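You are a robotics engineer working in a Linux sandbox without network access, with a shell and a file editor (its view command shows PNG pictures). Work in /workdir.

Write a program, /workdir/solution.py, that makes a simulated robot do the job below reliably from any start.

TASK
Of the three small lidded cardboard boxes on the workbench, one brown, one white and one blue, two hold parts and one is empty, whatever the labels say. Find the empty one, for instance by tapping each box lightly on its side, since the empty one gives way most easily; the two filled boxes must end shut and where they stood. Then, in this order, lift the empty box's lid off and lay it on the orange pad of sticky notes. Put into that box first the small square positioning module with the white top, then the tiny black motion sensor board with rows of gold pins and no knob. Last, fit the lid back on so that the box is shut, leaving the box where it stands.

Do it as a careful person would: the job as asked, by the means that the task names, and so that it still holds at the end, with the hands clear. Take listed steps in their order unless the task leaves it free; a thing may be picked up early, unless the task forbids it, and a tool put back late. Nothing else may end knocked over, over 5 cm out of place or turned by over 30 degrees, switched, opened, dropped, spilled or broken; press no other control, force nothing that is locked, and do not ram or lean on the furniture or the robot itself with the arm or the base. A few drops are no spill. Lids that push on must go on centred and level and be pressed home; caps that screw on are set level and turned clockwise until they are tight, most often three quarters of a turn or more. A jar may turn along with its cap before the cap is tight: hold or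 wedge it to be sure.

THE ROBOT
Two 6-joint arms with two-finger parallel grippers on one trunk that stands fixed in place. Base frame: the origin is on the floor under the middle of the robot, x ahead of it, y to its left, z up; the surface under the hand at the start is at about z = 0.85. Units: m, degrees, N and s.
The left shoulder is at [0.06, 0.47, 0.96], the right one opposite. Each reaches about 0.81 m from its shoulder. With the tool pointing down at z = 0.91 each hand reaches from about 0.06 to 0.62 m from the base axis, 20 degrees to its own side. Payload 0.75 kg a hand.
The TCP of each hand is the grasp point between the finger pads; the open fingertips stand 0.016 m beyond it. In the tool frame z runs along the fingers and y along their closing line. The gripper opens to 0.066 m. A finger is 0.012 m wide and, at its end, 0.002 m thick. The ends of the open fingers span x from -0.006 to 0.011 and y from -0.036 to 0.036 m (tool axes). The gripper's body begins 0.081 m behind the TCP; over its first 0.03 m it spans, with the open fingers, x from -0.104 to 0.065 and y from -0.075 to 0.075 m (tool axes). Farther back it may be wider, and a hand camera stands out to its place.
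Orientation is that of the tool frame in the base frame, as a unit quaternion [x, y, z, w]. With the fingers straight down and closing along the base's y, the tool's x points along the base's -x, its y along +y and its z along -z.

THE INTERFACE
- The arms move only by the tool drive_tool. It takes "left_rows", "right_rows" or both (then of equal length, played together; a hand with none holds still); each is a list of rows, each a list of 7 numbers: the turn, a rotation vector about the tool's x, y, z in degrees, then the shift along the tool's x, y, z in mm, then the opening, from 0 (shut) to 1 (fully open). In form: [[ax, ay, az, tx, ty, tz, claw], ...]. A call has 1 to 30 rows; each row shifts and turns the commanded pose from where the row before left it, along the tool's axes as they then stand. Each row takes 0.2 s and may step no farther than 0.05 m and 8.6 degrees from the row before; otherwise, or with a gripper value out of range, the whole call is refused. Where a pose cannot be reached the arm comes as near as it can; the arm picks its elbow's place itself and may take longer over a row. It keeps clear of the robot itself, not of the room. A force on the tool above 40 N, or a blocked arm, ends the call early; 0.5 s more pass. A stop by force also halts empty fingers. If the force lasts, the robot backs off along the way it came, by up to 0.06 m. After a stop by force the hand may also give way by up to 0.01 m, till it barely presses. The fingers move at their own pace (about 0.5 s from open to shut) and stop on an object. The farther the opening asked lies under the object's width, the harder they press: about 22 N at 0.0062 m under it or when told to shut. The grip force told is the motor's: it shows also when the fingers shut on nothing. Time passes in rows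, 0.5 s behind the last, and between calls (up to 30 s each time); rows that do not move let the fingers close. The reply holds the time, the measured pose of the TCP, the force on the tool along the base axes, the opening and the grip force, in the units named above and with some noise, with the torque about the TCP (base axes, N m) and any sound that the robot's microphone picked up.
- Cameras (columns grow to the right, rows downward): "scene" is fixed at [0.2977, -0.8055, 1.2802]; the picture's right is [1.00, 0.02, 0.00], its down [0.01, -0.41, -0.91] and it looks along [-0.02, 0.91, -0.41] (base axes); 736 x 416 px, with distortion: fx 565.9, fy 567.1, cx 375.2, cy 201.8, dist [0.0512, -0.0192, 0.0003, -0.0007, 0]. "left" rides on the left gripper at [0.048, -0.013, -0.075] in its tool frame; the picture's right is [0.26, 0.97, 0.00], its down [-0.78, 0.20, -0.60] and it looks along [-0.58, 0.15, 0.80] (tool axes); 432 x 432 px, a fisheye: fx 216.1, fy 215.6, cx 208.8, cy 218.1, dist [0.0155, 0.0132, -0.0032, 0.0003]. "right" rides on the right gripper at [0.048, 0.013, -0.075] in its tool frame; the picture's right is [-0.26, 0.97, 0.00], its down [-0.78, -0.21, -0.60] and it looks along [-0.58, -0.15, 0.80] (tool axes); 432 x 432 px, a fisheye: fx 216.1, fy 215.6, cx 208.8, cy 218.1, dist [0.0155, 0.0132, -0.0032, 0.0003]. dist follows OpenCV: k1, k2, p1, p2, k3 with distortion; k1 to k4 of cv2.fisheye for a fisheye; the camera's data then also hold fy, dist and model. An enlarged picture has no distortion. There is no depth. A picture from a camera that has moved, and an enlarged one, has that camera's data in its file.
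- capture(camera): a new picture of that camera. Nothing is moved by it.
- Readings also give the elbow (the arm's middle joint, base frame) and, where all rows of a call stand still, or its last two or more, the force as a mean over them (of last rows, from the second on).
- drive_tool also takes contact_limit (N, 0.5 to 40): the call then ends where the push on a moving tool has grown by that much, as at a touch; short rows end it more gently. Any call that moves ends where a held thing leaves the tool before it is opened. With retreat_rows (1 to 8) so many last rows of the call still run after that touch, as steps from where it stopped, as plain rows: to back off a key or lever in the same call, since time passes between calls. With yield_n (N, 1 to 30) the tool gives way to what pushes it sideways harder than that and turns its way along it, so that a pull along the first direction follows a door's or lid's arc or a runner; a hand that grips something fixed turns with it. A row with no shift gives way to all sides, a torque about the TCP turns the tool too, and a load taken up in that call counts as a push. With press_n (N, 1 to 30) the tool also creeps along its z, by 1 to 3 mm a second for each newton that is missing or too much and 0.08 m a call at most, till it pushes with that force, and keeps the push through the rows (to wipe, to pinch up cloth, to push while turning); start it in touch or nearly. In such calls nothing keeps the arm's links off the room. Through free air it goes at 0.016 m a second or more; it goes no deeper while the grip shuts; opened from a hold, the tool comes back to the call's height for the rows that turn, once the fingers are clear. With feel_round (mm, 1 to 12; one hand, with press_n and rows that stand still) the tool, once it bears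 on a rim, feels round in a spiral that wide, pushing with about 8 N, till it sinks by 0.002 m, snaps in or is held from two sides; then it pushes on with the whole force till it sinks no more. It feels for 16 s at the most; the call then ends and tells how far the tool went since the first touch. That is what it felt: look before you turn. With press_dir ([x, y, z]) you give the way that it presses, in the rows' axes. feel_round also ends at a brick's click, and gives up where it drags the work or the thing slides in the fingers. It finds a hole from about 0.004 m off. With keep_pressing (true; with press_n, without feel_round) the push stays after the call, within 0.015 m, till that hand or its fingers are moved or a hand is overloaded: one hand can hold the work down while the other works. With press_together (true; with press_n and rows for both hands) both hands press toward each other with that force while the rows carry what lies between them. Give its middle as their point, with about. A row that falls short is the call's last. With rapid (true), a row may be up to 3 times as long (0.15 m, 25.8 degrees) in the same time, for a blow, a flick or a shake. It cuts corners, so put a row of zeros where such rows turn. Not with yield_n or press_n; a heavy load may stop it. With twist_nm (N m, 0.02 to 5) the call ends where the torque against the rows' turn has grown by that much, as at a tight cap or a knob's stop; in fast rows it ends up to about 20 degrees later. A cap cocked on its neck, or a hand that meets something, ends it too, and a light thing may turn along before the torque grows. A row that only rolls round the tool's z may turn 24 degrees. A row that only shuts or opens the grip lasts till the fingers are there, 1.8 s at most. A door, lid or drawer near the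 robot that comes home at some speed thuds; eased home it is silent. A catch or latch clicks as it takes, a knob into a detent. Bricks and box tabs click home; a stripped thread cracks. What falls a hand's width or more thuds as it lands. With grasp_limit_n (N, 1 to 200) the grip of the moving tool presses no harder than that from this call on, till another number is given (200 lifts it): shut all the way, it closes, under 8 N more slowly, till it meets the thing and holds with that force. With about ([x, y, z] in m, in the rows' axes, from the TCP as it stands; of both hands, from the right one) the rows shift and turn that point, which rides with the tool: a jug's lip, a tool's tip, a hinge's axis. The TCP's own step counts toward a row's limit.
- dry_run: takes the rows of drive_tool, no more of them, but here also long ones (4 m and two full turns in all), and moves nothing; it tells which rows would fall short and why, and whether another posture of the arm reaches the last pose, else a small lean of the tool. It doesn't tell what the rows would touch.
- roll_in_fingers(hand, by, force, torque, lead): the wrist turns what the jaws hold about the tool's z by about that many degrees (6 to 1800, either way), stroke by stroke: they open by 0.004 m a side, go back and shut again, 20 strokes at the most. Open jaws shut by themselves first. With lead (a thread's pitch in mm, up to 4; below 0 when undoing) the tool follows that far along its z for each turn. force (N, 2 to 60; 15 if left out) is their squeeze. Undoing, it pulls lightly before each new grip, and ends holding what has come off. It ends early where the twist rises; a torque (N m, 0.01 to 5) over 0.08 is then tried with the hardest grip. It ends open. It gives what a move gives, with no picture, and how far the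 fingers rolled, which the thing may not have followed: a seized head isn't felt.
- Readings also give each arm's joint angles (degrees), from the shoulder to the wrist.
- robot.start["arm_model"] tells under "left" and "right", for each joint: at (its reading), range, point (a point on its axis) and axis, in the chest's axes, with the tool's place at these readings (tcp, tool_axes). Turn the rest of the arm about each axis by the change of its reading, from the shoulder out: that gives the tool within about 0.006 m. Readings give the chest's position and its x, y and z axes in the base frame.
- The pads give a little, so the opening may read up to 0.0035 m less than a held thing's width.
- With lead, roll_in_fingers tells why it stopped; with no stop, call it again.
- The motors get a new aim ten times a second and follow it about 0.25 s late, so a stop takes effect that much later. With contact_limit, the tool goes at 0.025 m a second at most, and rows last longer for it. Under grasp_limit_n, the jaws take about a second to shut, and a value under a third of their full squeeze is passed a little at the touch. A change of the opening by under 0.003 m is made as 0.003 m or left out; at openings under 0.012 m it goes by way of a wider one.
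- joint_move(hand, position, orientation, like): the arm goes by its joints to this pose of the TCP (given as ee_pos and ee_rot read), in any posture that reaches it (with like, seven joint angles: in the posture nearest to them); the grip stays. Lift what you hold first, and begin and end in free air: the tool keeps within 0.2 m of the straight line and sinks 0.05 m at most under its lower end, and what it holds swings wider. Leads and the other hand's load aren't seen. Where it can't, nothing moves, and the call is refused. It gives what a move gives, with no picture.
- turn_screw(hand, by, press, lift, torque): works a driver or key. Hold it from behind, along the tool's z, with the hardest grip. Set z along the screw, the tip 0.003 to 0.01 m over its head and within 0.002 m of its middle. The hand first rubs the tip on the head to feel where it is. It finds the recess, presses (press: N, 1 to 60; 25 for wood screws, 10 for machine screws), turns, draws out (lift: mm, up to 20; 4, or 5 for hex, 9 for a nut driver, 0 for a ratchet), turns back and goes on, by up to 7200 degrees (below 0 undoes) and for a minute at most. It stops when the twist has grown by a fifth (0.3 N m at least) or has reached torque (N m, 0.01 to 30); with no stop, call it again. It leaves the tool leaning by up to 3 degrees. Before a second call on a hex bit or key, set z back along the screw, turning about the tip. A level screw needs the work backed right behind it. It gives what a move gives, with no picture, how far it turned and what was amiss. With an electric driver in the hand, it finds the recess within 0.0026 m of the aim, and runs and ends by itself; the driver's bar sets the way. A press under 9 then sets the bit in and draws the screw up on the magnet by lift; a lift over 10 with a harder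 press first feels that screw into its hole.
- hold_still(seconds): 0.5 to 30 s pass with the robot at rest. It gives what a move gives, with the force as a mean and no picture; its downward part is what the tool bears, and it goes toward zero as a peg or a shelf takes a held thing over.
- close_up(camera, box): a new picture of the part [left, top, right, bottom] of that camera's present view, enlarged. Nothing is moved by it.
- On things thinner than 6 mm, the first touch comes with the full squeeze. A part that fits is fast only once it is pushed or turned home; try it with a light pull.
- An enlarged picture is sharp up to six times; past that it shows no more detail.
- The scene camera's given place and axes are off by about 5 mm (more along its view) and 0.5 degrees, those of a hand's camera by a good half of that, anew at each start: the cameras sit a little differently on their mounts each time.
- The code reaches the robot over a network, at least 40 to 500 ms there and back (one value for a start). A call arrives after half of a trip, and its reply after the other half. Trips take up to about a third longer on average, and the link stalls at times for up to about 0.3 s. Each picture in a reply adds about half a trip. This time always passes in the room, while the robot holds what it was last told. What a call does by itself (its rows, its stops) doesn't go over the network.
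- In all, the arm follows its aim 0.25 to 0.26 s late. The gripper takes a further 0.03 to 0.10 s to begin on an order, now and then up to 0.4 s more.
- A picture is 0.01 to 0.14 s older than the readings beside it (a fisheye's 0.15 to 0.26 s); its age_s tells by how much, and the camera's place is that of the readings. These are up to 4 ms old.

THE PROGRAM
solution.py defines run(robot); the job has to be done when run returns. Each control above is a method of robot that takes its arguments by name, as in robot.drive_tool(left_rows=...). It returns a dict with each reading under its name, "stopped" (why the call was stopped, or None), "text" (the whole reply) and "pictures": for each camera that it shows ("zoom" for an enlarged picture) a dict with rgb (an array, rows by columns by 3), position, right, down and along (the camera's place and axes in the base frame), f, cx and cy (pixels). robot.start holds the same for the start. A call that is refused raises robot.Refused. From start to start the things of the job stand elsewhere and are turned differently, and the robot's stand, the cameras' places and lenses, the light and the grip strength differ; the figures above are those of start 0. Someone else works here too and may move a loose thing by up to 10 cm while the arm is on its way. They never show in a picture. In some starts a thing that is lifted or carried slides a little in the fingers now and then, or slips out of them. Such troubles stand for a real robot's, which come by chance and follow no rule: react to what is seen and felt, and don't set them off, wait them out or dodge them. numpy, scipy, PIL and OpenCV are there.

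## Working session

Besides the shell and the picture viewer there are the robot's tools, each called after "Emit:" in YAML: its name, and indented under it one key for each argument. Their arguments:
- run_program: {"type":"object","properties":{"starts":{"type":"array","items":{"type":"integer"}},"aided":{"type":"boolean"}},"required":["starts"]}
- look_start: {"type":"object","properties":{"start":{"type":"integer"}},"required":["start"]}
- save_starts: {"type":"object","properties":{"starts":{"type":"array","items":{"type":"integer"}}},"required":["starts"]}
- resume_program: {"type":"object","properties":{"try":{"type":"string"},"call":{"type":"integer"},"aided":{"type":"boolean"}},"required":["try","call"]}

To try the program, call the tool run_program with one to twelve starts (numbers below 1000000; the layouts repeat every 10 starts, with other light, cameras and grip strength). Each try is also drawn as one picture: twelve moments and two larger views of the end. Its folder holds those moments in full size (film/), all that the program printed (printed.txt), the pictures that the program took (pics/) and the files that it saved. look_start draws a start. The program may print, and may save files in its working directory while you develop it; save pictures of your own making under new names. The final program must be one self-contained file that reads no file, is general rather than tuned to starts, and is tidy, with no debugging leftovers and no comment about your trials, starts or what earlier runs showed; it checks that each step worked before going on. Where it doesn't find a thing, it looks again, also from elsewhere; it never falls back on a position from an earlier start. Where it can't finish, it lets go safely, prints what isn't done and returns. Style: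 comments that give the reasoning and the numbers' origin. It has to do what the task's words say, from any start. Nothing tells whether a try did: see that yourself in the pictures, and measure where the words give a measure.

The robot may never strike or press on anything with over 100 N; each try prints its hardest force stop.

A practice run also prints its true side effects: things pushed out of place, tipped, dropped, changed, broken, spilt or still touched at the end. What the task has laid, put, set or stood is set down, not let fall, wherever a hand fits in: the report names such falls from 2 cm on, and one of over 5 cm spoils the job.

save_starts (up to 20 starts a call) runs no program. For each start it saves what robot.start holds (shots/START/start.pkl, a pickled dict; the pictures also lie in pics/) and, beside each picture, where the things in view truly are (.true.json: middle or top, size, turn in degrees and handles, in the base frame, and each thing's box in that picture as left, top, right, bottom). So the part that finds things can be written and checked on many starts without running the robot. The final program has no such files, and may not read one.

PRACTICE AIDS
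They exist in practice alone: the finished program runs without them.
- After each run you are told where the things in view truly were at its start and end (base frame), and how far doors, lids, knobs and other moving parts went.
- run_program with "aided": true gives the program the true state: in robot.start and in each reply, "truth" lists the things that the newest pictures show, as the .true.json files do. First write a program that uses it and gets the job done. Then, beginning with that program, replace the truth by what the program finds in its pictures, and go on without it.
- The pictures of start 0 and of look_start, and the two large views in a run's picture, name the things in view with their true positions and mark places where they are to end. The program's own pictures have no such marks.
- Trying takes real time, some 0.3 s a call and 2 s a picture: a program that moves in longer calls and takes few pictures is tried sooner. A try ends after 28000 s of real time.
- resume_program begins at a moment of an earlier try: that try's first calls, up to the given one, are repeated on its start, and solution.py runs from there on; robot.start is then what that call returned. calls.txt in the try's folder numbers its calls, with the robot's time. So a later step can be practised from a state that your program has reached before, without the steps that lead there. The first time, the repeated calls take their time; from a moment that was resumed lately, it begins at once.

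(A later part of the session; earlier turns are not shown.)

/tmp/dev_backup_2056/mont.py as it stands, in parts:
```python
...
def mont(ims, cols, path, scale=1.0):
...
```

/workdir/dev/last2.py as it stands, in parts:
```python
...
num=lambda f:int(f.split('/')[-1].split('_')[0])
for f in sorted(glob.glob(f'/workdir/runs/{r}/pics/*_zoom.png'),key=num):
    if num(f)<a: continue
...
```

Emit:
run_program:
  starts: [242,243,244,245,246,247,248,249,250,251]

```text
start 242: the program ran to its end; ended at 731 s after 499 calls; force stops 0; side effects: none; picture: runs/071_start242/film.png
truly, at the start (base frame, m): 
truly, at the end (base frame, m): box lid middle [0.379, -0.037, 0.869], turned -90.0 degrees; sticky notes middle [0.312, -0.309, 0.855], turned 141.0 degrees; parts box middle [0.38, -0.036, 0.861], turned -90.0 degrees; motion sensor board middle [0.38, -0.048, 0.858], turned 90.0 degrees; probe lead middle [0.542, 0.524, 0.857]; brass tip cleaner middle [0.56, -0.51, 0.863], turned -90.0 degrees; solder wire middle [0.538, -0.602, 0.876]; iron cord middle [0.551, -0.582, 0.857]; solder spool middle [0.57, -0.605, 0.888], turned to -0.0 degrees (shut 0.0, open 360.0); soldering iron middle [0.629, -0.425, 0.891], turned 0.0 degrees; box lid middle [0.28, 0.121, 0.869], turned -90.0 degrees; parts box middle [0.28, 0.121, 0.861], turned -90.0 degrees; solder reel stand middle [0.57, -0.605, 0.874], turned -90.0 degrees; probe lead middle [0.61, 0.495, 0.86]; test probe middle [0.615, 0.365, 0.857], turned -90.0 degrees; red lead middle [0.503, 0.145, 0.865]
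truly, parts that move: servo tester switch turns from -12 (shut) to 12 (open) degrees: -12 at the start, -12 to -12 on the way, -12 at the end; servo tester dial turns from -90 (shut) to 90 (open) degrees: 0 at the start, 0 to 0 on the way, 0 at the end; encoder knob turns from 0 (shut) to 360 (open) degrees: 0 at the start, 0 to 0 on the way, 0 at the end; meter dial turns from -60 (shut) to 60 (open) degrees: -60 at the start, -60 to -60 on the way, -60 at the end; solder spool turns from 0 (shut) to 360 (open) degrees: -0 at the start, -0 to -0 on the way, -0 at the end
The white box is empty.
Trouble: the right arm was stopped: stopped in row 20 (right hand): the held thing left the tool; the commanded pose is now the measured one.
Trouble: the right arm was stopped: stopped in row 14 (right hand): the held thing left the tool; the commanded pose is now the measured one.
Trouble: the white lid does not sit right on the white box.
Done: both parts are in the white box, and all three boxes are shut.

start 243: the program ran to its end; ended at 703 s after 437 calls; force stops 0; side effects: none; picture: runs/071_start243/film.png
truly, at the start (base frame, m): box lid middle [0.38, 0.044, 0.869], turned -90.0 degrees; sticky notes middle [0.256, -0.132, 0.855], turned -22.0 degrees; positioning module middle [0.328, 0.102, 0.853], turned 42.0 degrees; parts box middle [0.38, 0.044, 0.861], turned -90.0 degrees; motion sensor board middle [0.392, -0.116, 0.856], turned -65.0 degrees; box lid middle [0.25, 0.044, 0.869], turned -90.0 degrees; parts box middle [0.25, 0.044, 0.861], turned -90.0 degrees; box lid middle [0.28, 0.204, 0.869], turned -90.0 degrees; parts box middle [0.28, 0.204, 0.861], turned -90.0 degrees; black lead middle [0.499, -0.083,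 0.864]; encoder knob middle [0.509, -0.031, 0.875], turned to 0.0 degrees (shut 0.0, open 360.0); rotary encoder middle [0.513, -0.031, 0.859], turned -87.0 degrees; red lead middle [0.503, 0.095, 0.865]; servo lead middle [0.561, -0.118, 0.856]; charger board middle [0.516, -0.01, 0.854], turned -89.0 degrees; display module middle [0.513, 0.016, 0.854], turned -88.0 degrees
truly, at the end (base frame, m): box lid middle [0.377, 0.035, 0.869], turned -89.0 degrees; sticky notes middle [0.256, -0.132, 0.855], turned -22.0 degrees; positioning module middle [0.379, 0.023, 0.855], turned 1.0 degrees; parts box middle [0.378, 0.035, 0.861], turned -89.0 degrees; box lid middle [0.28, 0.204, 0.869], turned -90.0 degrees; parts box middle [0.28, 0.204, 0.861], turned -90.0 degrees; probe lead middle [0.542, 0.474, 0.857]; brass tip cleaner middle [0.56, -0.56, 0.863], turned -90.0 degrees; soldering iron middle [0.629, -0.475, 0.891], turned 0.0 degrees; iron cord middle [0.551, -0.632, 0.857]; probe lead middle [0.61, 0.445, 0.86]; solder spool middle [0.57, -0.655, 0.888], turned to -0.0 degrees (shut 0.0, open 360.0); solder reel stand middle [0.57, -0.655, 0.874], turned -90.0 degrees; test probe middle [0.615, 0.315, 0.857], turned -90.0 degrees; header board middle [0.63, -0.345, 0.858], turned -90.0 degrees; iron rest middle [0.657, -0.475, 0.876], turned -90.0 degrees
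truly, parts that move: encoder knob turns from 0 (shut) to 360 (open) degrees: 0 at the start, 0 to 0 on the way, 0 at the end; meter dial turns from -60 (shut) to 60 (open) degrees: -60 at the start, -60 to -60 on the way, -60 at the end; servo tester switch turns from -12 (shut) to 12 (open) degrees: -12 at the start, -12 to -12 on the way, -12 at the end; servo tester dial turns from -90 (shut) to 90 (open) degrees: 0 at the start, 0 to 0 on the way, 0 at the end; solder spool turns from 0 (shut) to 360 (open) degrees: -0 at the start, -0 to -0 on the way, -0 at the end
The white box is empty.
Trouble: the right arm was stopped: stopped in row 15 (right hand): the held thing left the tool; the commanded pose is now the measured one.
Trouble: the positioning module is not where it was expected.
Trouble: the white lid does not sit right on the white box.
Done: both parts are in the white box, and all three boxes are shut.

start 244: the program ran to its end; ended at 462 s after 281 calls; force stops 0; side effects: none; picture: runs/071_start244/film.png
truly, at the start (base frame, m): 
truly, at the end (base frame, m): box lid middle [0.379, 0.113, 0.869], turned -90.0 degrees; sticky notes middle [0.315, -0.007, 0.855], turned -66.0 degrees; parts box middle [0.379, 0.112, 0.861], turned -90.0 degrees; motion sensor board middle [0.385, 0.124, 0.858], turned -95.0 degrees; box lid middle [0.28, 0.271, 0.869], turned -90.0 degrees; parts box middle [0.28, 0.271, 0.861], turned -90.0 degrees; brass tip cleaner middle [0.56, -0.61, 0.863], turned -90.0 degrees; soldering iron middle [0.629, -0.525, 0.891], turned 0.0 degrees; box lid middle [0.25, 0.111, 0.869], turned -90.0 degrees; parts box middle [0.25, 0.111, 0.861], turned -90.0 degrees; solder wire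 middle [0.538, -0.702, 0.876]; header board middle [0.63, -0.395, 0.858], turned -90.0 degrees; iron cord middle [0.552, -0.682, 0.857]; solder spool middle [0.57, -0.705, 0.888], turned to -0.0 degrees (shut 0.0, open 360.0); test probe middle [0.615, 0.265, 0.857], turned -90.0 degrees; black lead middle [0.499, -0.133, 0.864]
truly, parts that move: encoder knob turns from 0 (shut) to 360 (open) degrees: 0 at the start, 0 to 0 on the way, 0 at the end; solder spool turns from 0 (shut) to 360 (open) degrees: -0 at the start, -0 to -0 on the way, -0 at the end
The white box is empty.
Trouble: the left arm was stopped: stopped in row 7 (left hand): the held thing left the tool; the commanded pose is now the measured one.
Trouble: the motion sensor board is not where it was expected.
Done: both parts are in the white box, and all three boxes are shut.

start 245: the program ran to its end; ended at 684 s after 421 calls; force stops 0; side effects: none; picture: runs/071_start245/film.png
truly, at the start (base frame, m): box lid middle [0.38, -0.055, 0.869], turned -90.0 degrees; sticky notes middle [0.239, -0.156, 0.855], turned -21.0 degrees; positioning module middle [0.329, 0.006, 0.853], turned 70.0 degrees; parts box middle [0.38, -0.055, 0.861], turned -90.0 degrees; motion sensor board middle [0.421, -0.284, 0.856], turned -56.0 degrees; box lid middle [0.25, -0.055, 0.869], turned -90.0 degrees; box lid middle [0.28, 0.105, 0.869], turned -90.0 degrees; parts box middle [0.25, -0.055, 0.861], turned -90.0 degrees; parts box middle [0.28, 0.105, 0.861], turned -90.0 degrees; encoder knob middle [0.509, 0.019, 0.875], turned to 0.0 degrees (shut 0.0, open 360.0); black lead middle [0.499, -0.033, 0.864]; rotary encoder middle [0.513, 0.019, 0.859], turned -87.0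 degrees; protective film middle [0.513, 0.062, 0.86], turned -88.0 degrees; display module middle [0.513, 0.066, 0.854], turned -88.0 degrees; charger board middle [0.516, 0.04, 0.854], turned -89.0 degrees; red lead middle [0.503, 0.145, 0.865]
truly, at the end (base frame, m): box lid middle [0.381, -0.055, 0.869], turned -90.0 degrees; sticky notes middle [0.239, -0.156, 0.855], turned -21.0 degrees; positioning module middle [0.373, -0.065, 0.855], turned 90.0 degrees; parts box middle [0.382, -0.055, 0.861], turned -90.0 degrees; motion sensor board middle [0.379, -0.042, 0.858], turned -89.0 degrees; probe lead middle [0.542, 0.524, 0.857]; brass tip cleaner middle [0.56, -0.51, 0.863], turned -90.0 degrees; solder wire middle [0.538, -0.602, 0.876]; iron cord middle [0.552, -0.582, 0.857]; solder spool middle [0.57, -0.605, 0.888], turned to -0.0 degrees (shut 0.0, open 360.0); soldering iron middle [0.629, -0.425, 0.891], turned 0.0 degrees; solder reel stand middle [0.57, -0.605, 0.874], turned -90.0 degrees; probe lead middle [0.61, 0.495, 0.86]; box lid middle [0.28, 0.105, 0.869], turned -90.0 degrees; test probe middle [0.615, 0.365, 0.857], turned -90.0 degrees; parts box middle [0.28, 0.105, 0.861], turned -90.0 degrees
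truly, parts that move: encoder knob turns from 0 (shut) to 360 (open) degrees: 0 at the start, 0 to 0 on the way, 0 at the end; solder spool turns from 0 (shut) to 360 (open) degrees: -0 at the start, -0 to -0 on the way, -0 at the end; servo tester switch turns from -12 (shut) to 12 (open) degrees: -12 at the start, -12 to -12 on the way, -12 at the end; servo tester dial turns from -90 (shut) to 90 (open) degrees: 0 at the start, 0 to 0 on the way, 0 at the end
The white box is empty.
Trouble: the motion sensor board is not where it was expected.
Trouble: the white lid does not sit right on the white box.
Done: both parts are in the white box, and all three boxes are shut.

start 246: the program ran to its end; ended at 521 s after 334 calls; force stops 0; side effects: none; picture: runs/071_start246/film.png
truly, at the start (base frame, m): box lid middle [0.38, 0.191, 0.869], turned -90.0 degrees; sticky notes middle [0.305, 0.008, 0.855], turned -172.0 degrees; positioning module middle [0.421, 0.283, 0.853], turned -79.0 degrees; parts box middle [0.38, 0.191, 0.861], turned -90.0 degrees; motion sensor board middle [0.407, 0.111, 0.856], turned 137.0 degrees; box lid middle [0.25, 0.191, 0.869], turned -90.0 degrees; box lid middle [0.28, 0.351, 0.869], turned -90.0 degrees; encoder knob middle [0.509, -0.031, 0.875], turned to 0.0 degrees (shut 0.0, open 360.0); probe lead middle [0.542, 0.474, 0.857]; parts box middle [0.25, 0.191, 0.861], turned -90.0 degrees; parts box middle [0.28, 0.351, 0.861], turned -90.0 degrees; black lead middle [0.499, -0.083, 0.864]; rotary encoder middle [0.513, -0.031, 0.859], turned -87.0 degrees; display module middle [0.513, 0.016, 0.854], turned -88.0 degrees; charger board middle [0.516, -0.01, 0.854], turned -89.0 degrees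; red lead middle [0.503, 0.095, 0.865]
truly, at the end (base frame, m): box lid middle [0.379, 0.191, 0.869], turned -90.0 degrees; sticky notes middle [0.305, 0.008, 0.855], turned -172.0 degrees; parts box middle [0.38, 0.19, 0.861], turned -90.0 degrees; motion sensor board middle [0.381, 0.207, 0.858], turned 179.0 degrees; box lid middle [0.28, 0.351, 0.869], turned -90.0 degrees; parts box middle [0.28, 0.351, 0.861], turned -90.0 degrees; box lid middle [0.25, 0.191, 0.869], turned -90.0 degrees; parts box middle [0.25, 0.191, 0.861], turned -90.0 degrees; probe lead middle [0.542, 0.474, 0.857]; brass tip cleaner middle [0.56, -0.56, 0.863], turned -90.0 degrees; soldering iron middle [0.629, -0.475, 0.891], turned 0.0 degrees; probe lead middle [0.61, 0.445, 0.86]; iron cord middle [0.551, -0.632, 0.857]; solder spool middle [0.57, -0.655, 0.888], turned to -0.0 degrees (shut 0.0, open 360.0); solder reel stand middle [0.57, -0.655, 0.874], turned -90.0 degrees; test probe middle [0.615, 0.315, 0.857], turned -90.0 degrees
truly, parts that move: encoder knob turns from 0 (shut) to 360 (open) degrees: 0 at the start, 0 to 0 on the way, 0 at the end; solder spool turns from 0 (shut) to 360 (open) degrees: -0 at the start, -0 to -0 on the way, -0 at the end
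The white box is empty.
Trouble: the left arm was stopped: stopped in row 22 (left hand): the held thing left the tool; the commanded pose is now the measured one.
Trouble: the motion sensor board is not where it was expected.
Done: both parts are in the white box, and all three boxes are shut.

start 247: the program ran to its end; ended at 445 s after 291 calls; force stops 0; side effects: none; picture: runs/071_start247/film.png
truly, at the start (base frame, m): box lid middle [0.38, 0.237, 0.869], turned -90.0 degrees; sticky notes middle [0.238, -0.037, 0.855], turned -9.0 degrees; positioning module middle [0.447, 0.289, 0.853], turned 129.0 degrees; parts box middle [0.38, 0.237, 0.861], turned -90.0 degrees; motion sensor board middle [0.431, 0.107, 0.856], turned -39.0 degrees; brass tip cleaner middle [0.56, -0.51, 0.863], turned -90.0 degrees; box lid middle [0.28, 0.397, 0.869], turned -90.0 degrees; solder wire middle [0.538, -0.602, 0.876]; iron cord middle [0.552, -0.582, 0.857]; parts box middle [0.28, 0.397, 0.861], turned -90.0 degrees; solder spool middle [0.57, -0.605, 0.888], turned to -0.0 degrees (shut 0.0, open 360.0); soldering iron middle [0.629, -0.425, 0.891], turned 0.0 degrees; solder reel stand middle [0.57, -0.605, 0.874], turned -90.0 degrees; box lid middle [0.25, 0.237, 0.869], turned -90.0 degrees; parts box middle [0.25, 0.237, 0.861], turned -90.0 degrees; iron rest middle [0.657, -0.425, 0.876], turned -90.0 degrees
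truly, at the end (base frame, m): box lid middle [0.381, 0.238, 0.869], turned -89.0 degrees; sticky notes middle [0.239, -0.037, 0.855], turned -9.0 degrees; positioning module middle [0.381, 0.248, 0.855], turned 91.0 degrees; parts box middle [0.381, 0.237, 0.861], turned -89.0 degrees; motion sensor board middle [0.381, 0.224, 0.858], turned -89.0 degrees; box lid middle [0.28, 0.397, 0.869], turned -90.0 degrees; parts box middle [0.28, 0.397, 0.861], turned -90.0 degrees; box lid middle [0.25, 0.237, 0.869], turned -90.0 degrees; parts box middle [0.25, 0.237, 0.861], turned -90.0 degrees; probe lead middle [0.542, 0.524, 0.857]; brass tip cleaner middle [0.56, -0.51, 0.863], turned -90.0 degrees; solder wire middle [0.538, -0.602, 0.876]; iron cord middle [0.552, -0.582, 0.857]; solder spool middle [0.57, -0.605, 0.888], turned to -0.0 degrees (shut 0.0, open 360.0); soldering iron middle [0.629, -0.425, 0.891], turned 0.0 degrees; solder reel stand middle [0.57, -0.605, 0.874], turned -90.0 degrees
truly, parts that move: solder spool turns from 0 (shut) to 360 (open) degrees: -0 at the start, -0 to -0 on the way, -0 at the end; servo tester switch turns from -12 (shut) to 12 (open) degrees: -12 at the start, -12 to -12 on the way, -12 at the end; servo tester dial turns from -90 (shut) to 90 (open) degrees: 0 at the start, 0 to 0 on the way, 0 at the end; encoder knob turns from 0 (shut) to 360 (open) degrees: 0 at the start, 0 to 0 on the way, 0 at the end
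The white box is empty.
Done: both parts are in the white box, and all three boxes are shut.

start 248: the program ran to its end; ended at 432 s after 286 calls; force stops 0; side effects: none; picture: runs/071_start248/film.png
truly, at the start (base frame, m): box lid middle [0.38, 0.195, 0.869], turned -90.0 degrees; sticky notes middle [0.293, 0.091, 0.855], turned -40.0 degrees; positioning module middle [0.418, 0.274, 0.853], turned 63.0 degrees; parts box middle [0.38, 0.195, 0.861], turned -90.0 degrees; motion sensor board middle [0.433, 0.158, 0.856], turned -56.0 degrees; brass tip cleaner middle [0.56, -0.56, 0.863], turned -90.0 degrees; soldering iron middle [0.629, -0.475, 0.891], turned 0.0 degrees; iron cord middle [0.552, -0.632, 0.857]; solder spool middle [0.57, -0.655, 0.888], turned to -0.0 degrees (shut 0.0, open 360.0); box lid middle [0.28, 0.355, 0.869], turned -90.0 degrees; box lid middle [0.25, 0.195, 0.869], turned -90.0 degrees; parts box middle [0.28, 0.355, 0.861], turned -90.0 degrees; solder reel stand middle [0.57, -0.655, 0.874], turned -90.0 degrees; parts box middle [0.25, 0.195, 0.861], turned -90.0 degrees; header board middle [0.63, -0.345, 0.858], turned -90.0 degrees; iron rest middle [0.657, -0.475, 0.876], turned -90.0 degrees
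truly, at the end (base frame, m): box lid middle [0.383, 0.196, 0.869], turned -90.0 degrees; sticky notes middle [0.293, 0.091, 0.855], turned -40.0 degrees; positioning module middle [0.383, 0.206, 0.855], turned 91.0 degrees; parts box middle [0.383, 0.195, 0.861], turned -90.0 degrees; motion sensor board middle [0.383, 0.179, 0.858], turned 0.0 degrees; box lid middle [0.28, 0.355, 0.869], turned -90.0 degrees; parts box middle [0.28, 0.355, 0.861], turned -90.0 degrees; box lid middle [0.25, 0.195, 0.869], turned -90.0 degrees; parts box middle [0.25, 0.195, 0.861], turned -90.0 degrees; probe lead middle [0.542, 0.474, 0.857]; brass tip cleaner middle [0.56, -0.56, 0.863], turned -90.0 degrees; soldering iron middle [0.629, -0.475, 0.891], turned 0.0 degrees; iron cord middle [0.552, -0.632, 0.857]; probe lead middle [0.61, 0.445, 0.86]; solder spool middle [0.57, -0.655, 0.888], turned to -0.0 degrees (shut 0.0, open 360.0); solder reel stand middle [0.57, -0.655, 0.874], turned -90.0 degrees
truly, parts that move: solder spool turns from 0 (shut) to 360 (open) degrees: -0 at the start, -0 to -0 on the way, -0 at the end; encoder knob turns from 0 (shut) to 360 (open) degrees: 0 at the start, 0 to 0 on the way, 0 at the end; servo tester switch turns from -12 (shut) to 12 (open) degrees: -12 at the start, -12 to -12 on the way, -12 at the end
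The white box is empty.
Done: both parts are in the white box, and all three boxes are shut.

start 249: the program ran to its end; ended at 474 s after 338 calls; force stops 0; side effects: none; picture: runs/071_start249/film.png
truly, at the start (base frame, m): box lid middle [0.38, -0.19, 0.869], turned -90.0 degrees; sticky notes middle [0.239, -0.439, 0.855], turned -57.0 degrees; positioning module middle [0.434, -0.073, 0.853], turned 37.0 degrees; parts box middle [0.38, -0.19, 0.861], turned -90.0 degrees; motion sensor board middle [0.351, -0.277, 0.856], turned 148.0 degrees; probe lead middle [0.542, 0.424, 0.857]; probe lead middle [0.61, 0.395, 0.86]; box lid middle [0.25, -0.19, 0.869], turned -90.0 degrees; parts box middle [0.25, -0.19, 0.861], turned -90.0 degrees; meter dial middle [0.69, 0.45, 0.89], turned to -60.0 degrees (shut -60.0, open 60.0); servo plug middle [0.573, -0.286, 0.853], turned 0.0 degrees; soldering iron middle [0.629, -0.525, 0.891], turned 0.0 degrees; hot plate switch middle [0.641, 0.647, 0.877], turned to -12.0 degrees (shut -12.0, open 12.0); test probe middle [0.615, 0.265, 0.857], turned -90.0 degrees; multimeter middle [0.696, 0.45, 0.873], turned -90.0 degrees; header board middle [0.63, -0.395, 0.858], turned -90.0 degrees
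truly, at the end (base frame, m): box lid middle [0.379, -0.189, 0.869], turned -90.0 degrees; sticky notes middle [0.237, -0.44, 0.855], turned -57.0 degrees; parts box middle [0.38, -0.189, 0.861], turned -90.0 degrees; box lid middle [0.25, -0.19, 0.869], turned -90.0 degrees; probe lead middle [0.542, 0.424, 0.857]; parts box middle [0.25, -0.19, 0.861], turned -90.0 degrees; brass tip cleaner middle [0.56, -0.61, 0.863], turned -90.0 degrees; soldering iron middle [0.629, -0.525, 0.891], turned 0.0 degrees; probe lead middle [0.61, 0.395, 0.86]; servo plug middle [0.573, -0.286, 0.853], turned 0.0 degrees; solder wire middle [0.538, -0.702, 0.876]; header board middle [0.63, -0.395, 0.858], turned -90.0 degrees; iron cord middle [0.551, -0.682, 0.857]; solder spool middle [0.57, -0.705, 0.888], turned to -0.0 degrees (shut 0.0, open 360.0); test probe middle [0.615, 0.265, 0.857], turned -90.0 degrees; solder reel stand middle [0.57, -0.705, 0.874], turned -90.0 degrees
truly, parts that move: meter dial turns from -60 (shut) to 60 (open) degrees: -60 at the start, -60 to -60 on the way, -60 at the end; hot plate switch turns from -12 (shut) to 12 (open) degrees: -12 at the start, -12 to -12 on the way, -12 at the end; servo tester switch turns from -12 (shut) to 12 (open) degrees: -12 at the start, -12 to -12 on the way, -12 at the end; encoder knob turns from 0 (shut) to 360 (open) degrees: 0 at the start, 0 to 0 on the way, 0 at the end; solder spool turns from 0 (shut) to 360 (open) degrees: -0 at the start, -0 to -0 on the way, -0 at the end
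The white box is empty.
Trouble: the right arm was stopped: stopped in row 7 (right hand): the held thing left the tool; the commanded pose is now the measured one.
Done: both parts are in the white box, and all three boxes are shut.

start 250: the program ran to its end; ended at 552 s after 352 calls; force stops 0; side effects: none; picture: runs/071_start250/film.png
truly, at the start (base frame, m): box lid middle [0.43, -0.017, 0.869], turned -90.0 degrees; sticky notes middle [0.384, -0.257, 0.855], turned 122.0 degrees; positioning module middle [0.415, 0.071, 0.853], turned 20.0 degrees; parts box middle [0.43, -0.017, 0.861], turned -90.0 degrees; motion sensor board middle [0.426, -0.13, 0.856], turned 70.0 degrees; box lid middle [0.3, -0.017, 0.869], turned -90.0 degrees; box lid middle [0.33, 0.143, 0.869], turned -90.0 degrees; parts box middle [0.3, -0.017, 0.861], turned -90.0 degrees; parts box middle [0.33, 0.143, 0.861], turned -90.0 degrees; black lead middle [0.549, -0.033, 0.864]; servo plug middle [0.623, -0.186, 0.853], turned 0.0 degrees; encoder knob middle [0.559, 0.019, 0.875], turned to 0.0 degrees (shut 0.0, open 360.0); red lead middle [0.553, 0.145, 0.865]; display module middle [0.563, 0.066, 0.854], turned -88.0 degrees; rotary encoder middle [0.563, 0.019, 0.859], turned -87.0 degrees; charger board middle [0.566, 0.04, 0.854], turned -89.0 degrees
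truly, at the end (base frame, m): box lid middle [0.431, -0.019, 0.869], turned -89.0 degrees; sticky notes middle [0.384, -0.257, 0.855], turned 122.0 degrees; positioning module middle [0.431, -0.036, 0.855], turned 1.0 degrees; parts box middle [0.431, -0.019, 0.861], turned -89.0 degrees; motion sensor board middle [0.432, 0.001, 0.858], turned 96.0 degrees; box lid middle [0.33, 0.143, 0.869], turned -90.0 degrees; parts box middle [0.33, 0.143, 0.861], turned -90.0 degrees; probe lead middle [0.592, 0.524, 0.857]; brass tip cleaner middle [0.61, -0.51, 0.863], turned -90.0 degrees; iron cord middle [0.601, -0.582, 0.857]; solder spool middle [0.62, -0.605, 0.888], turned to -0.0 degrees (shut 0.0, open 360.0); soldering iron middle [0.679, -0.425, 0.891], turned 0.0 degrees; solder reel stand middle [0.62, -0.605, 0.874], turned -90.0 degrees; probe lead middle [0.66, 0.495, 0.86]; test probe middle [0.665, 0.365, 0.857], turned -90.0 degrees
truly, parts that move: encoder knob turns from 0 (shut) to 360 (open) degrees: 0 at the start, 0 to 0 on the way, 0 at the end; servo tester switch turns from -12 (shut) to 12 (open) degrees: -12 at the start, -12 to -12 on the way, -12 at the end; solder spool turns from 0 (shut) to 360 (open) degrees: -0 at the start, -0 to -0 on the way, -0 at the end; servo tester dial turns from -90 (shut) to 90 (open) degrees: 0 at the start, 0 to 0 on the way, 0 at the end
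Trouble: the white lid is not where it was expected.
The white box is empty.
Trouble: the motion sensor board is not where it was expected.
Done: both parts are in the white box, and all three boxes are shut.

start 251: the program ran to its end; ended at 554 s after 365 calls; force stops 0; side effects: none; picture: runs/071_start251/film.png
truly, at the start (base frame, m): 
truly, at the end (base frame, m): box lid middle [0.377, 0.037, 0.869], turned -90.0 degrees; sticky notes middle [0.293, -0.118, 0.855], turned 144.0 degrees; positioning module middle [0.379, 0.05, 0.855], turned -90.0 degrees; parts box middle [0.378, 0.038, 0.861], turned -90.0 degrees; motion sensor board middle [0.383, 0.018, 0.858], turned 3.0 degrees; box lid middle [0.28, 0.199, 0.869], turned -90.0 degrees; parts box middle [0.28, 0.199, 0.861], turned -90.0 degrees; probe lead middle [0.542, 0.474, 0.857]; brass tip cleaner middle [0.56, -0.56, 0.863], turned -90.0 degrees; solder wire middle [0.538, -0.652, 0.876]; soldering iron middle [0.629, -0.475, 0.891], turned 0.0 degrees; iron cord middle [0.552, -0.632, 0.857]; solder spool middle [0.57, -0.655, 0.888], turned to -0.0 degrees (shut 0.0, open 360.0); solder reel stand middle [0.57, -0.655, 0.874], turned -90.0 degrees; header board middle [0.63, -0.345, 0.858], turned -90.0 degrees; servo plug middle [0.573, -0.236, 0.853], turned 0.0 degrees
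truly, parts that move: encoder knob turns from 0 (shut) to 360 (open) degrees: 0 at the start, 0 to 0 on the way, 0 at the end; meter dial turns from -60 (shut) to 60 (open) degrees: -60 at the start, -60 to -60 on the way, -60 at the end; solder spool turns from 0 (shut) to 360 (open) degrees: -0 at the start, -0 to -0 on the way, -0 at the end; plus contact spring slides from 0 (shut) to 2 (open) mm: -0 at the start, -0 to -0 on the way, -0 at the end; servo tester switch turns from -12 (shut) to 12 (open) degrees: -12 at the start, -12 to -12 on the way, -12 at the end; servo tester dial turns from -90 (shut) to 90 (open) degrees: 0 at the start, 0 to 0 on the way, 0 at the end
The white box is empty.
Trouble: the left arm was stopped: stopped in row 6 (left hand): the held thing left the tool; the commanded pose is now the measured one.
Done: both parts are in the white box, and all three boxes are shut.
```

```bash
cd /workdir/dev; cat > chk.py <<'E'
# chk.py RUN : per try the last look into the open box, the three lids' last looks, and the end frame
import sys,glob,cv2,numpy as np; from mont import mont
num=lambda f:int(f.split('/')[-1].split('_')[0]); S=230; ims=[]
def sq(i,t):
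    s=S/max(i.shape[:2]); i=cv2.resize(i,None,fx=s,fy=s,interpolation=cv2.INTER_AREA); cv2.putText(i,t,(3,14),0,.5,(0,0,255),1); return i
runs=sorted(glob.glob(f'/workdir/runs/{sys.argv[1]}_*'))[int(sys.argv[2]):int(sys.argv[3])]
for r in runs:
    z=sorted(glob.glob(r+'/pics/*_zoom.png'),key=num)
    for k in (-6,-3,-2,-1): ims.append(sq(cv2.imread(z[k]),f'{r[-3:]} {num(z[k])}'))
    fs=sorted(glob.glob(r+'/film/*.png'))
    for f in (fs[5],fs[-1]): ims.append(sq(cv2.imread(f)[120:400,170:470],f.split('_')[-1][:-4]))
mont(ims,6,sys.argv[4])
E
python3 chk.py 071 0 5 m1.png; python3 chk.py 071 5 10 m2.png
```

```text
(no output)
```

View /workdir/dev/m1.png

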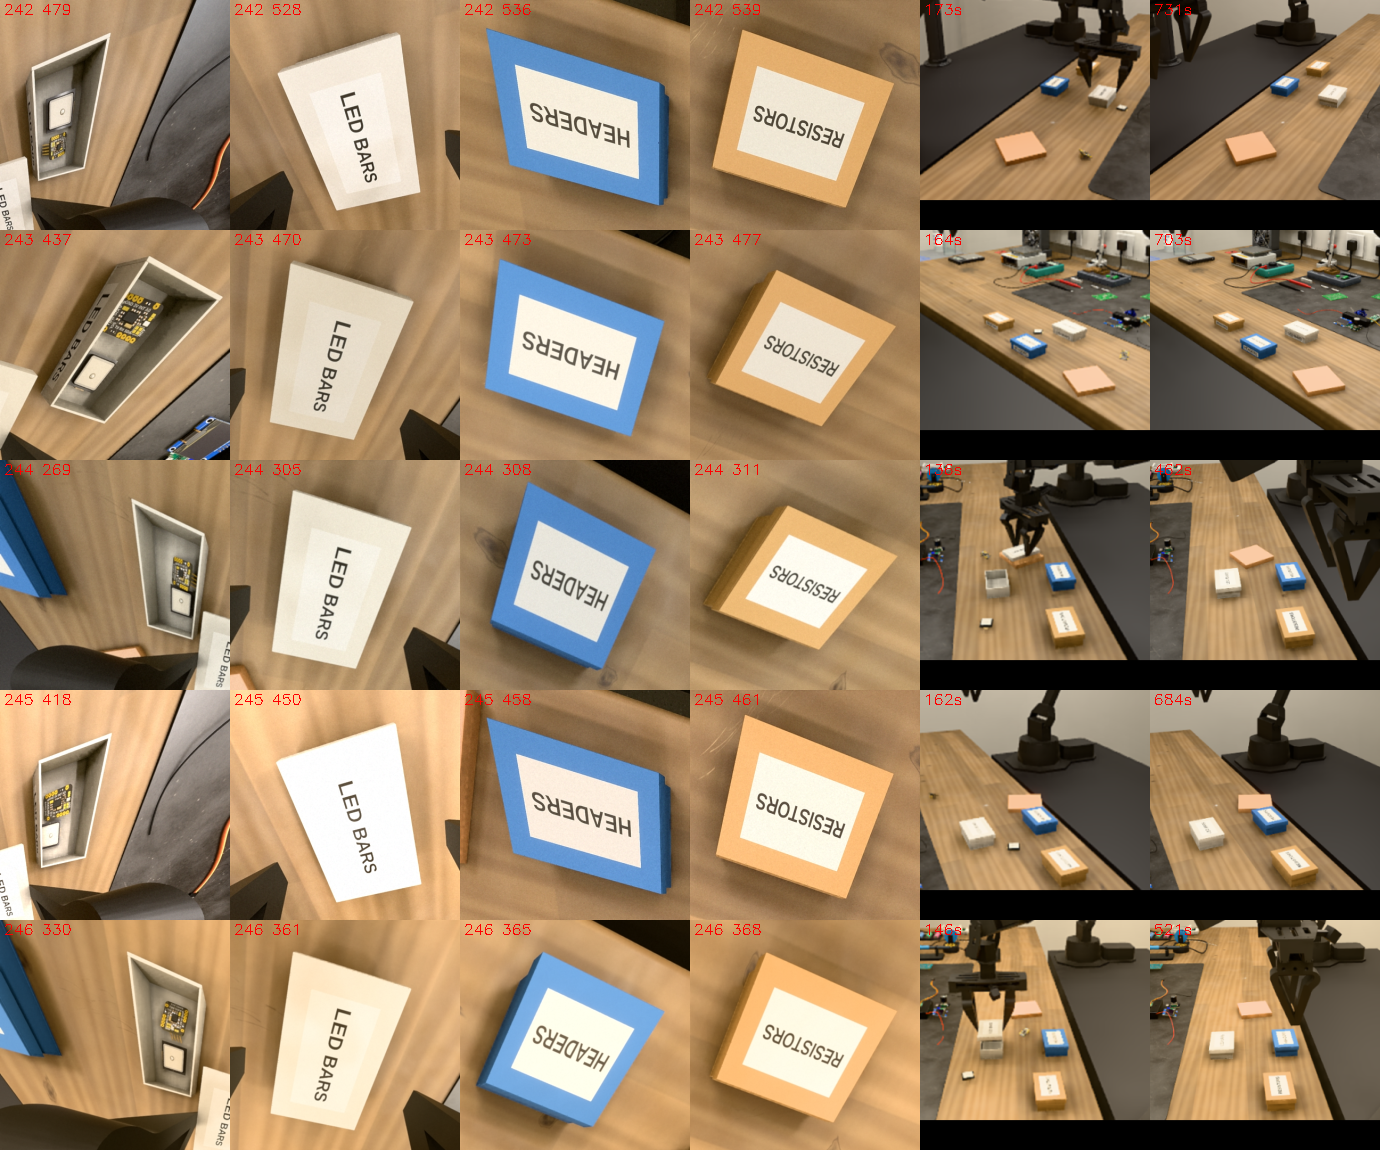

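View /workdir/dev/m2.png

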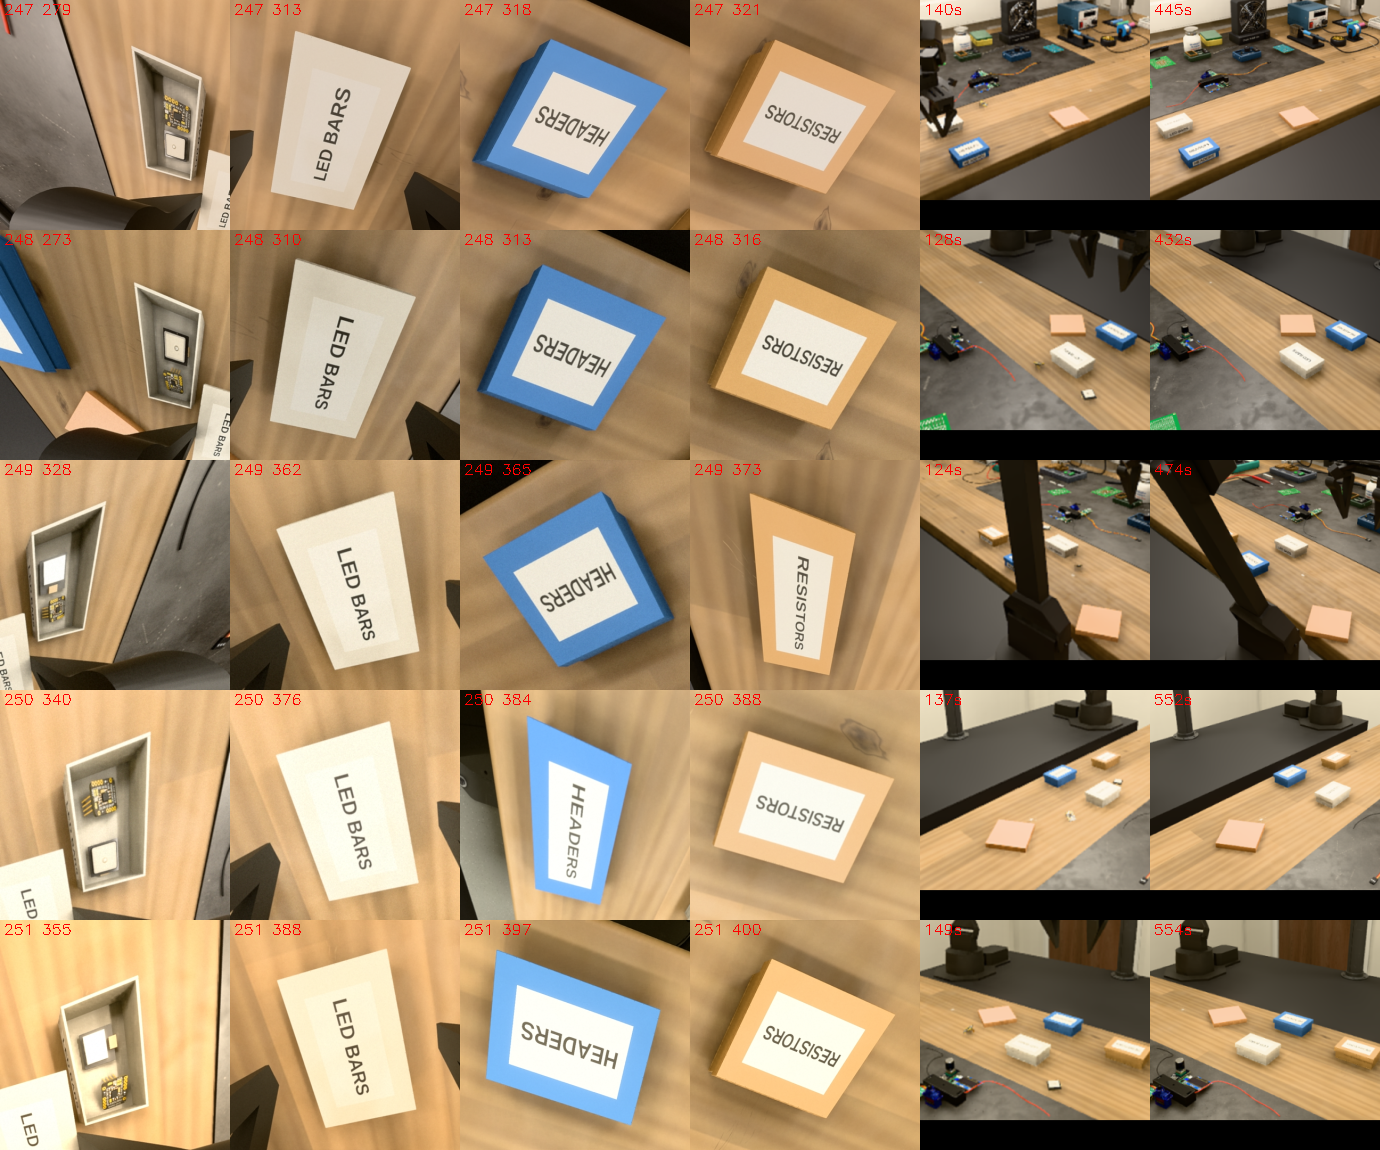

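```bash
cd /workdir/dev; cat > pad.py <<'E'
# pad.py RUN : a frame from the middle of each try, where the lid should lie on the pad
import sys,glob,cv2; from mont import mont
ims=[]
for r in sorted(glob.glob(f'/workdir/runs/{sys.argv[1]}_*')):
    fs=sorted(glob.glob(r+'/film/*.png')); t=lambda f:int(f.split('_')[-1][:-5])
    f=min(fs,key=lambda f:abs(t(f)-.55*t(fs[-1])))
    i=cv2.imread(f)[140:380,170:490].copy(); cv2.putText(i,f'{r[-3:]} {t(f)}s',(3,14),0,.5,(0,0,255),1); ims.append(i)
mont(ims,5,'m1.png')
E
python3 pad.py 071; cmp ../solution.py final_071.py && echo same
```

```text
same
```

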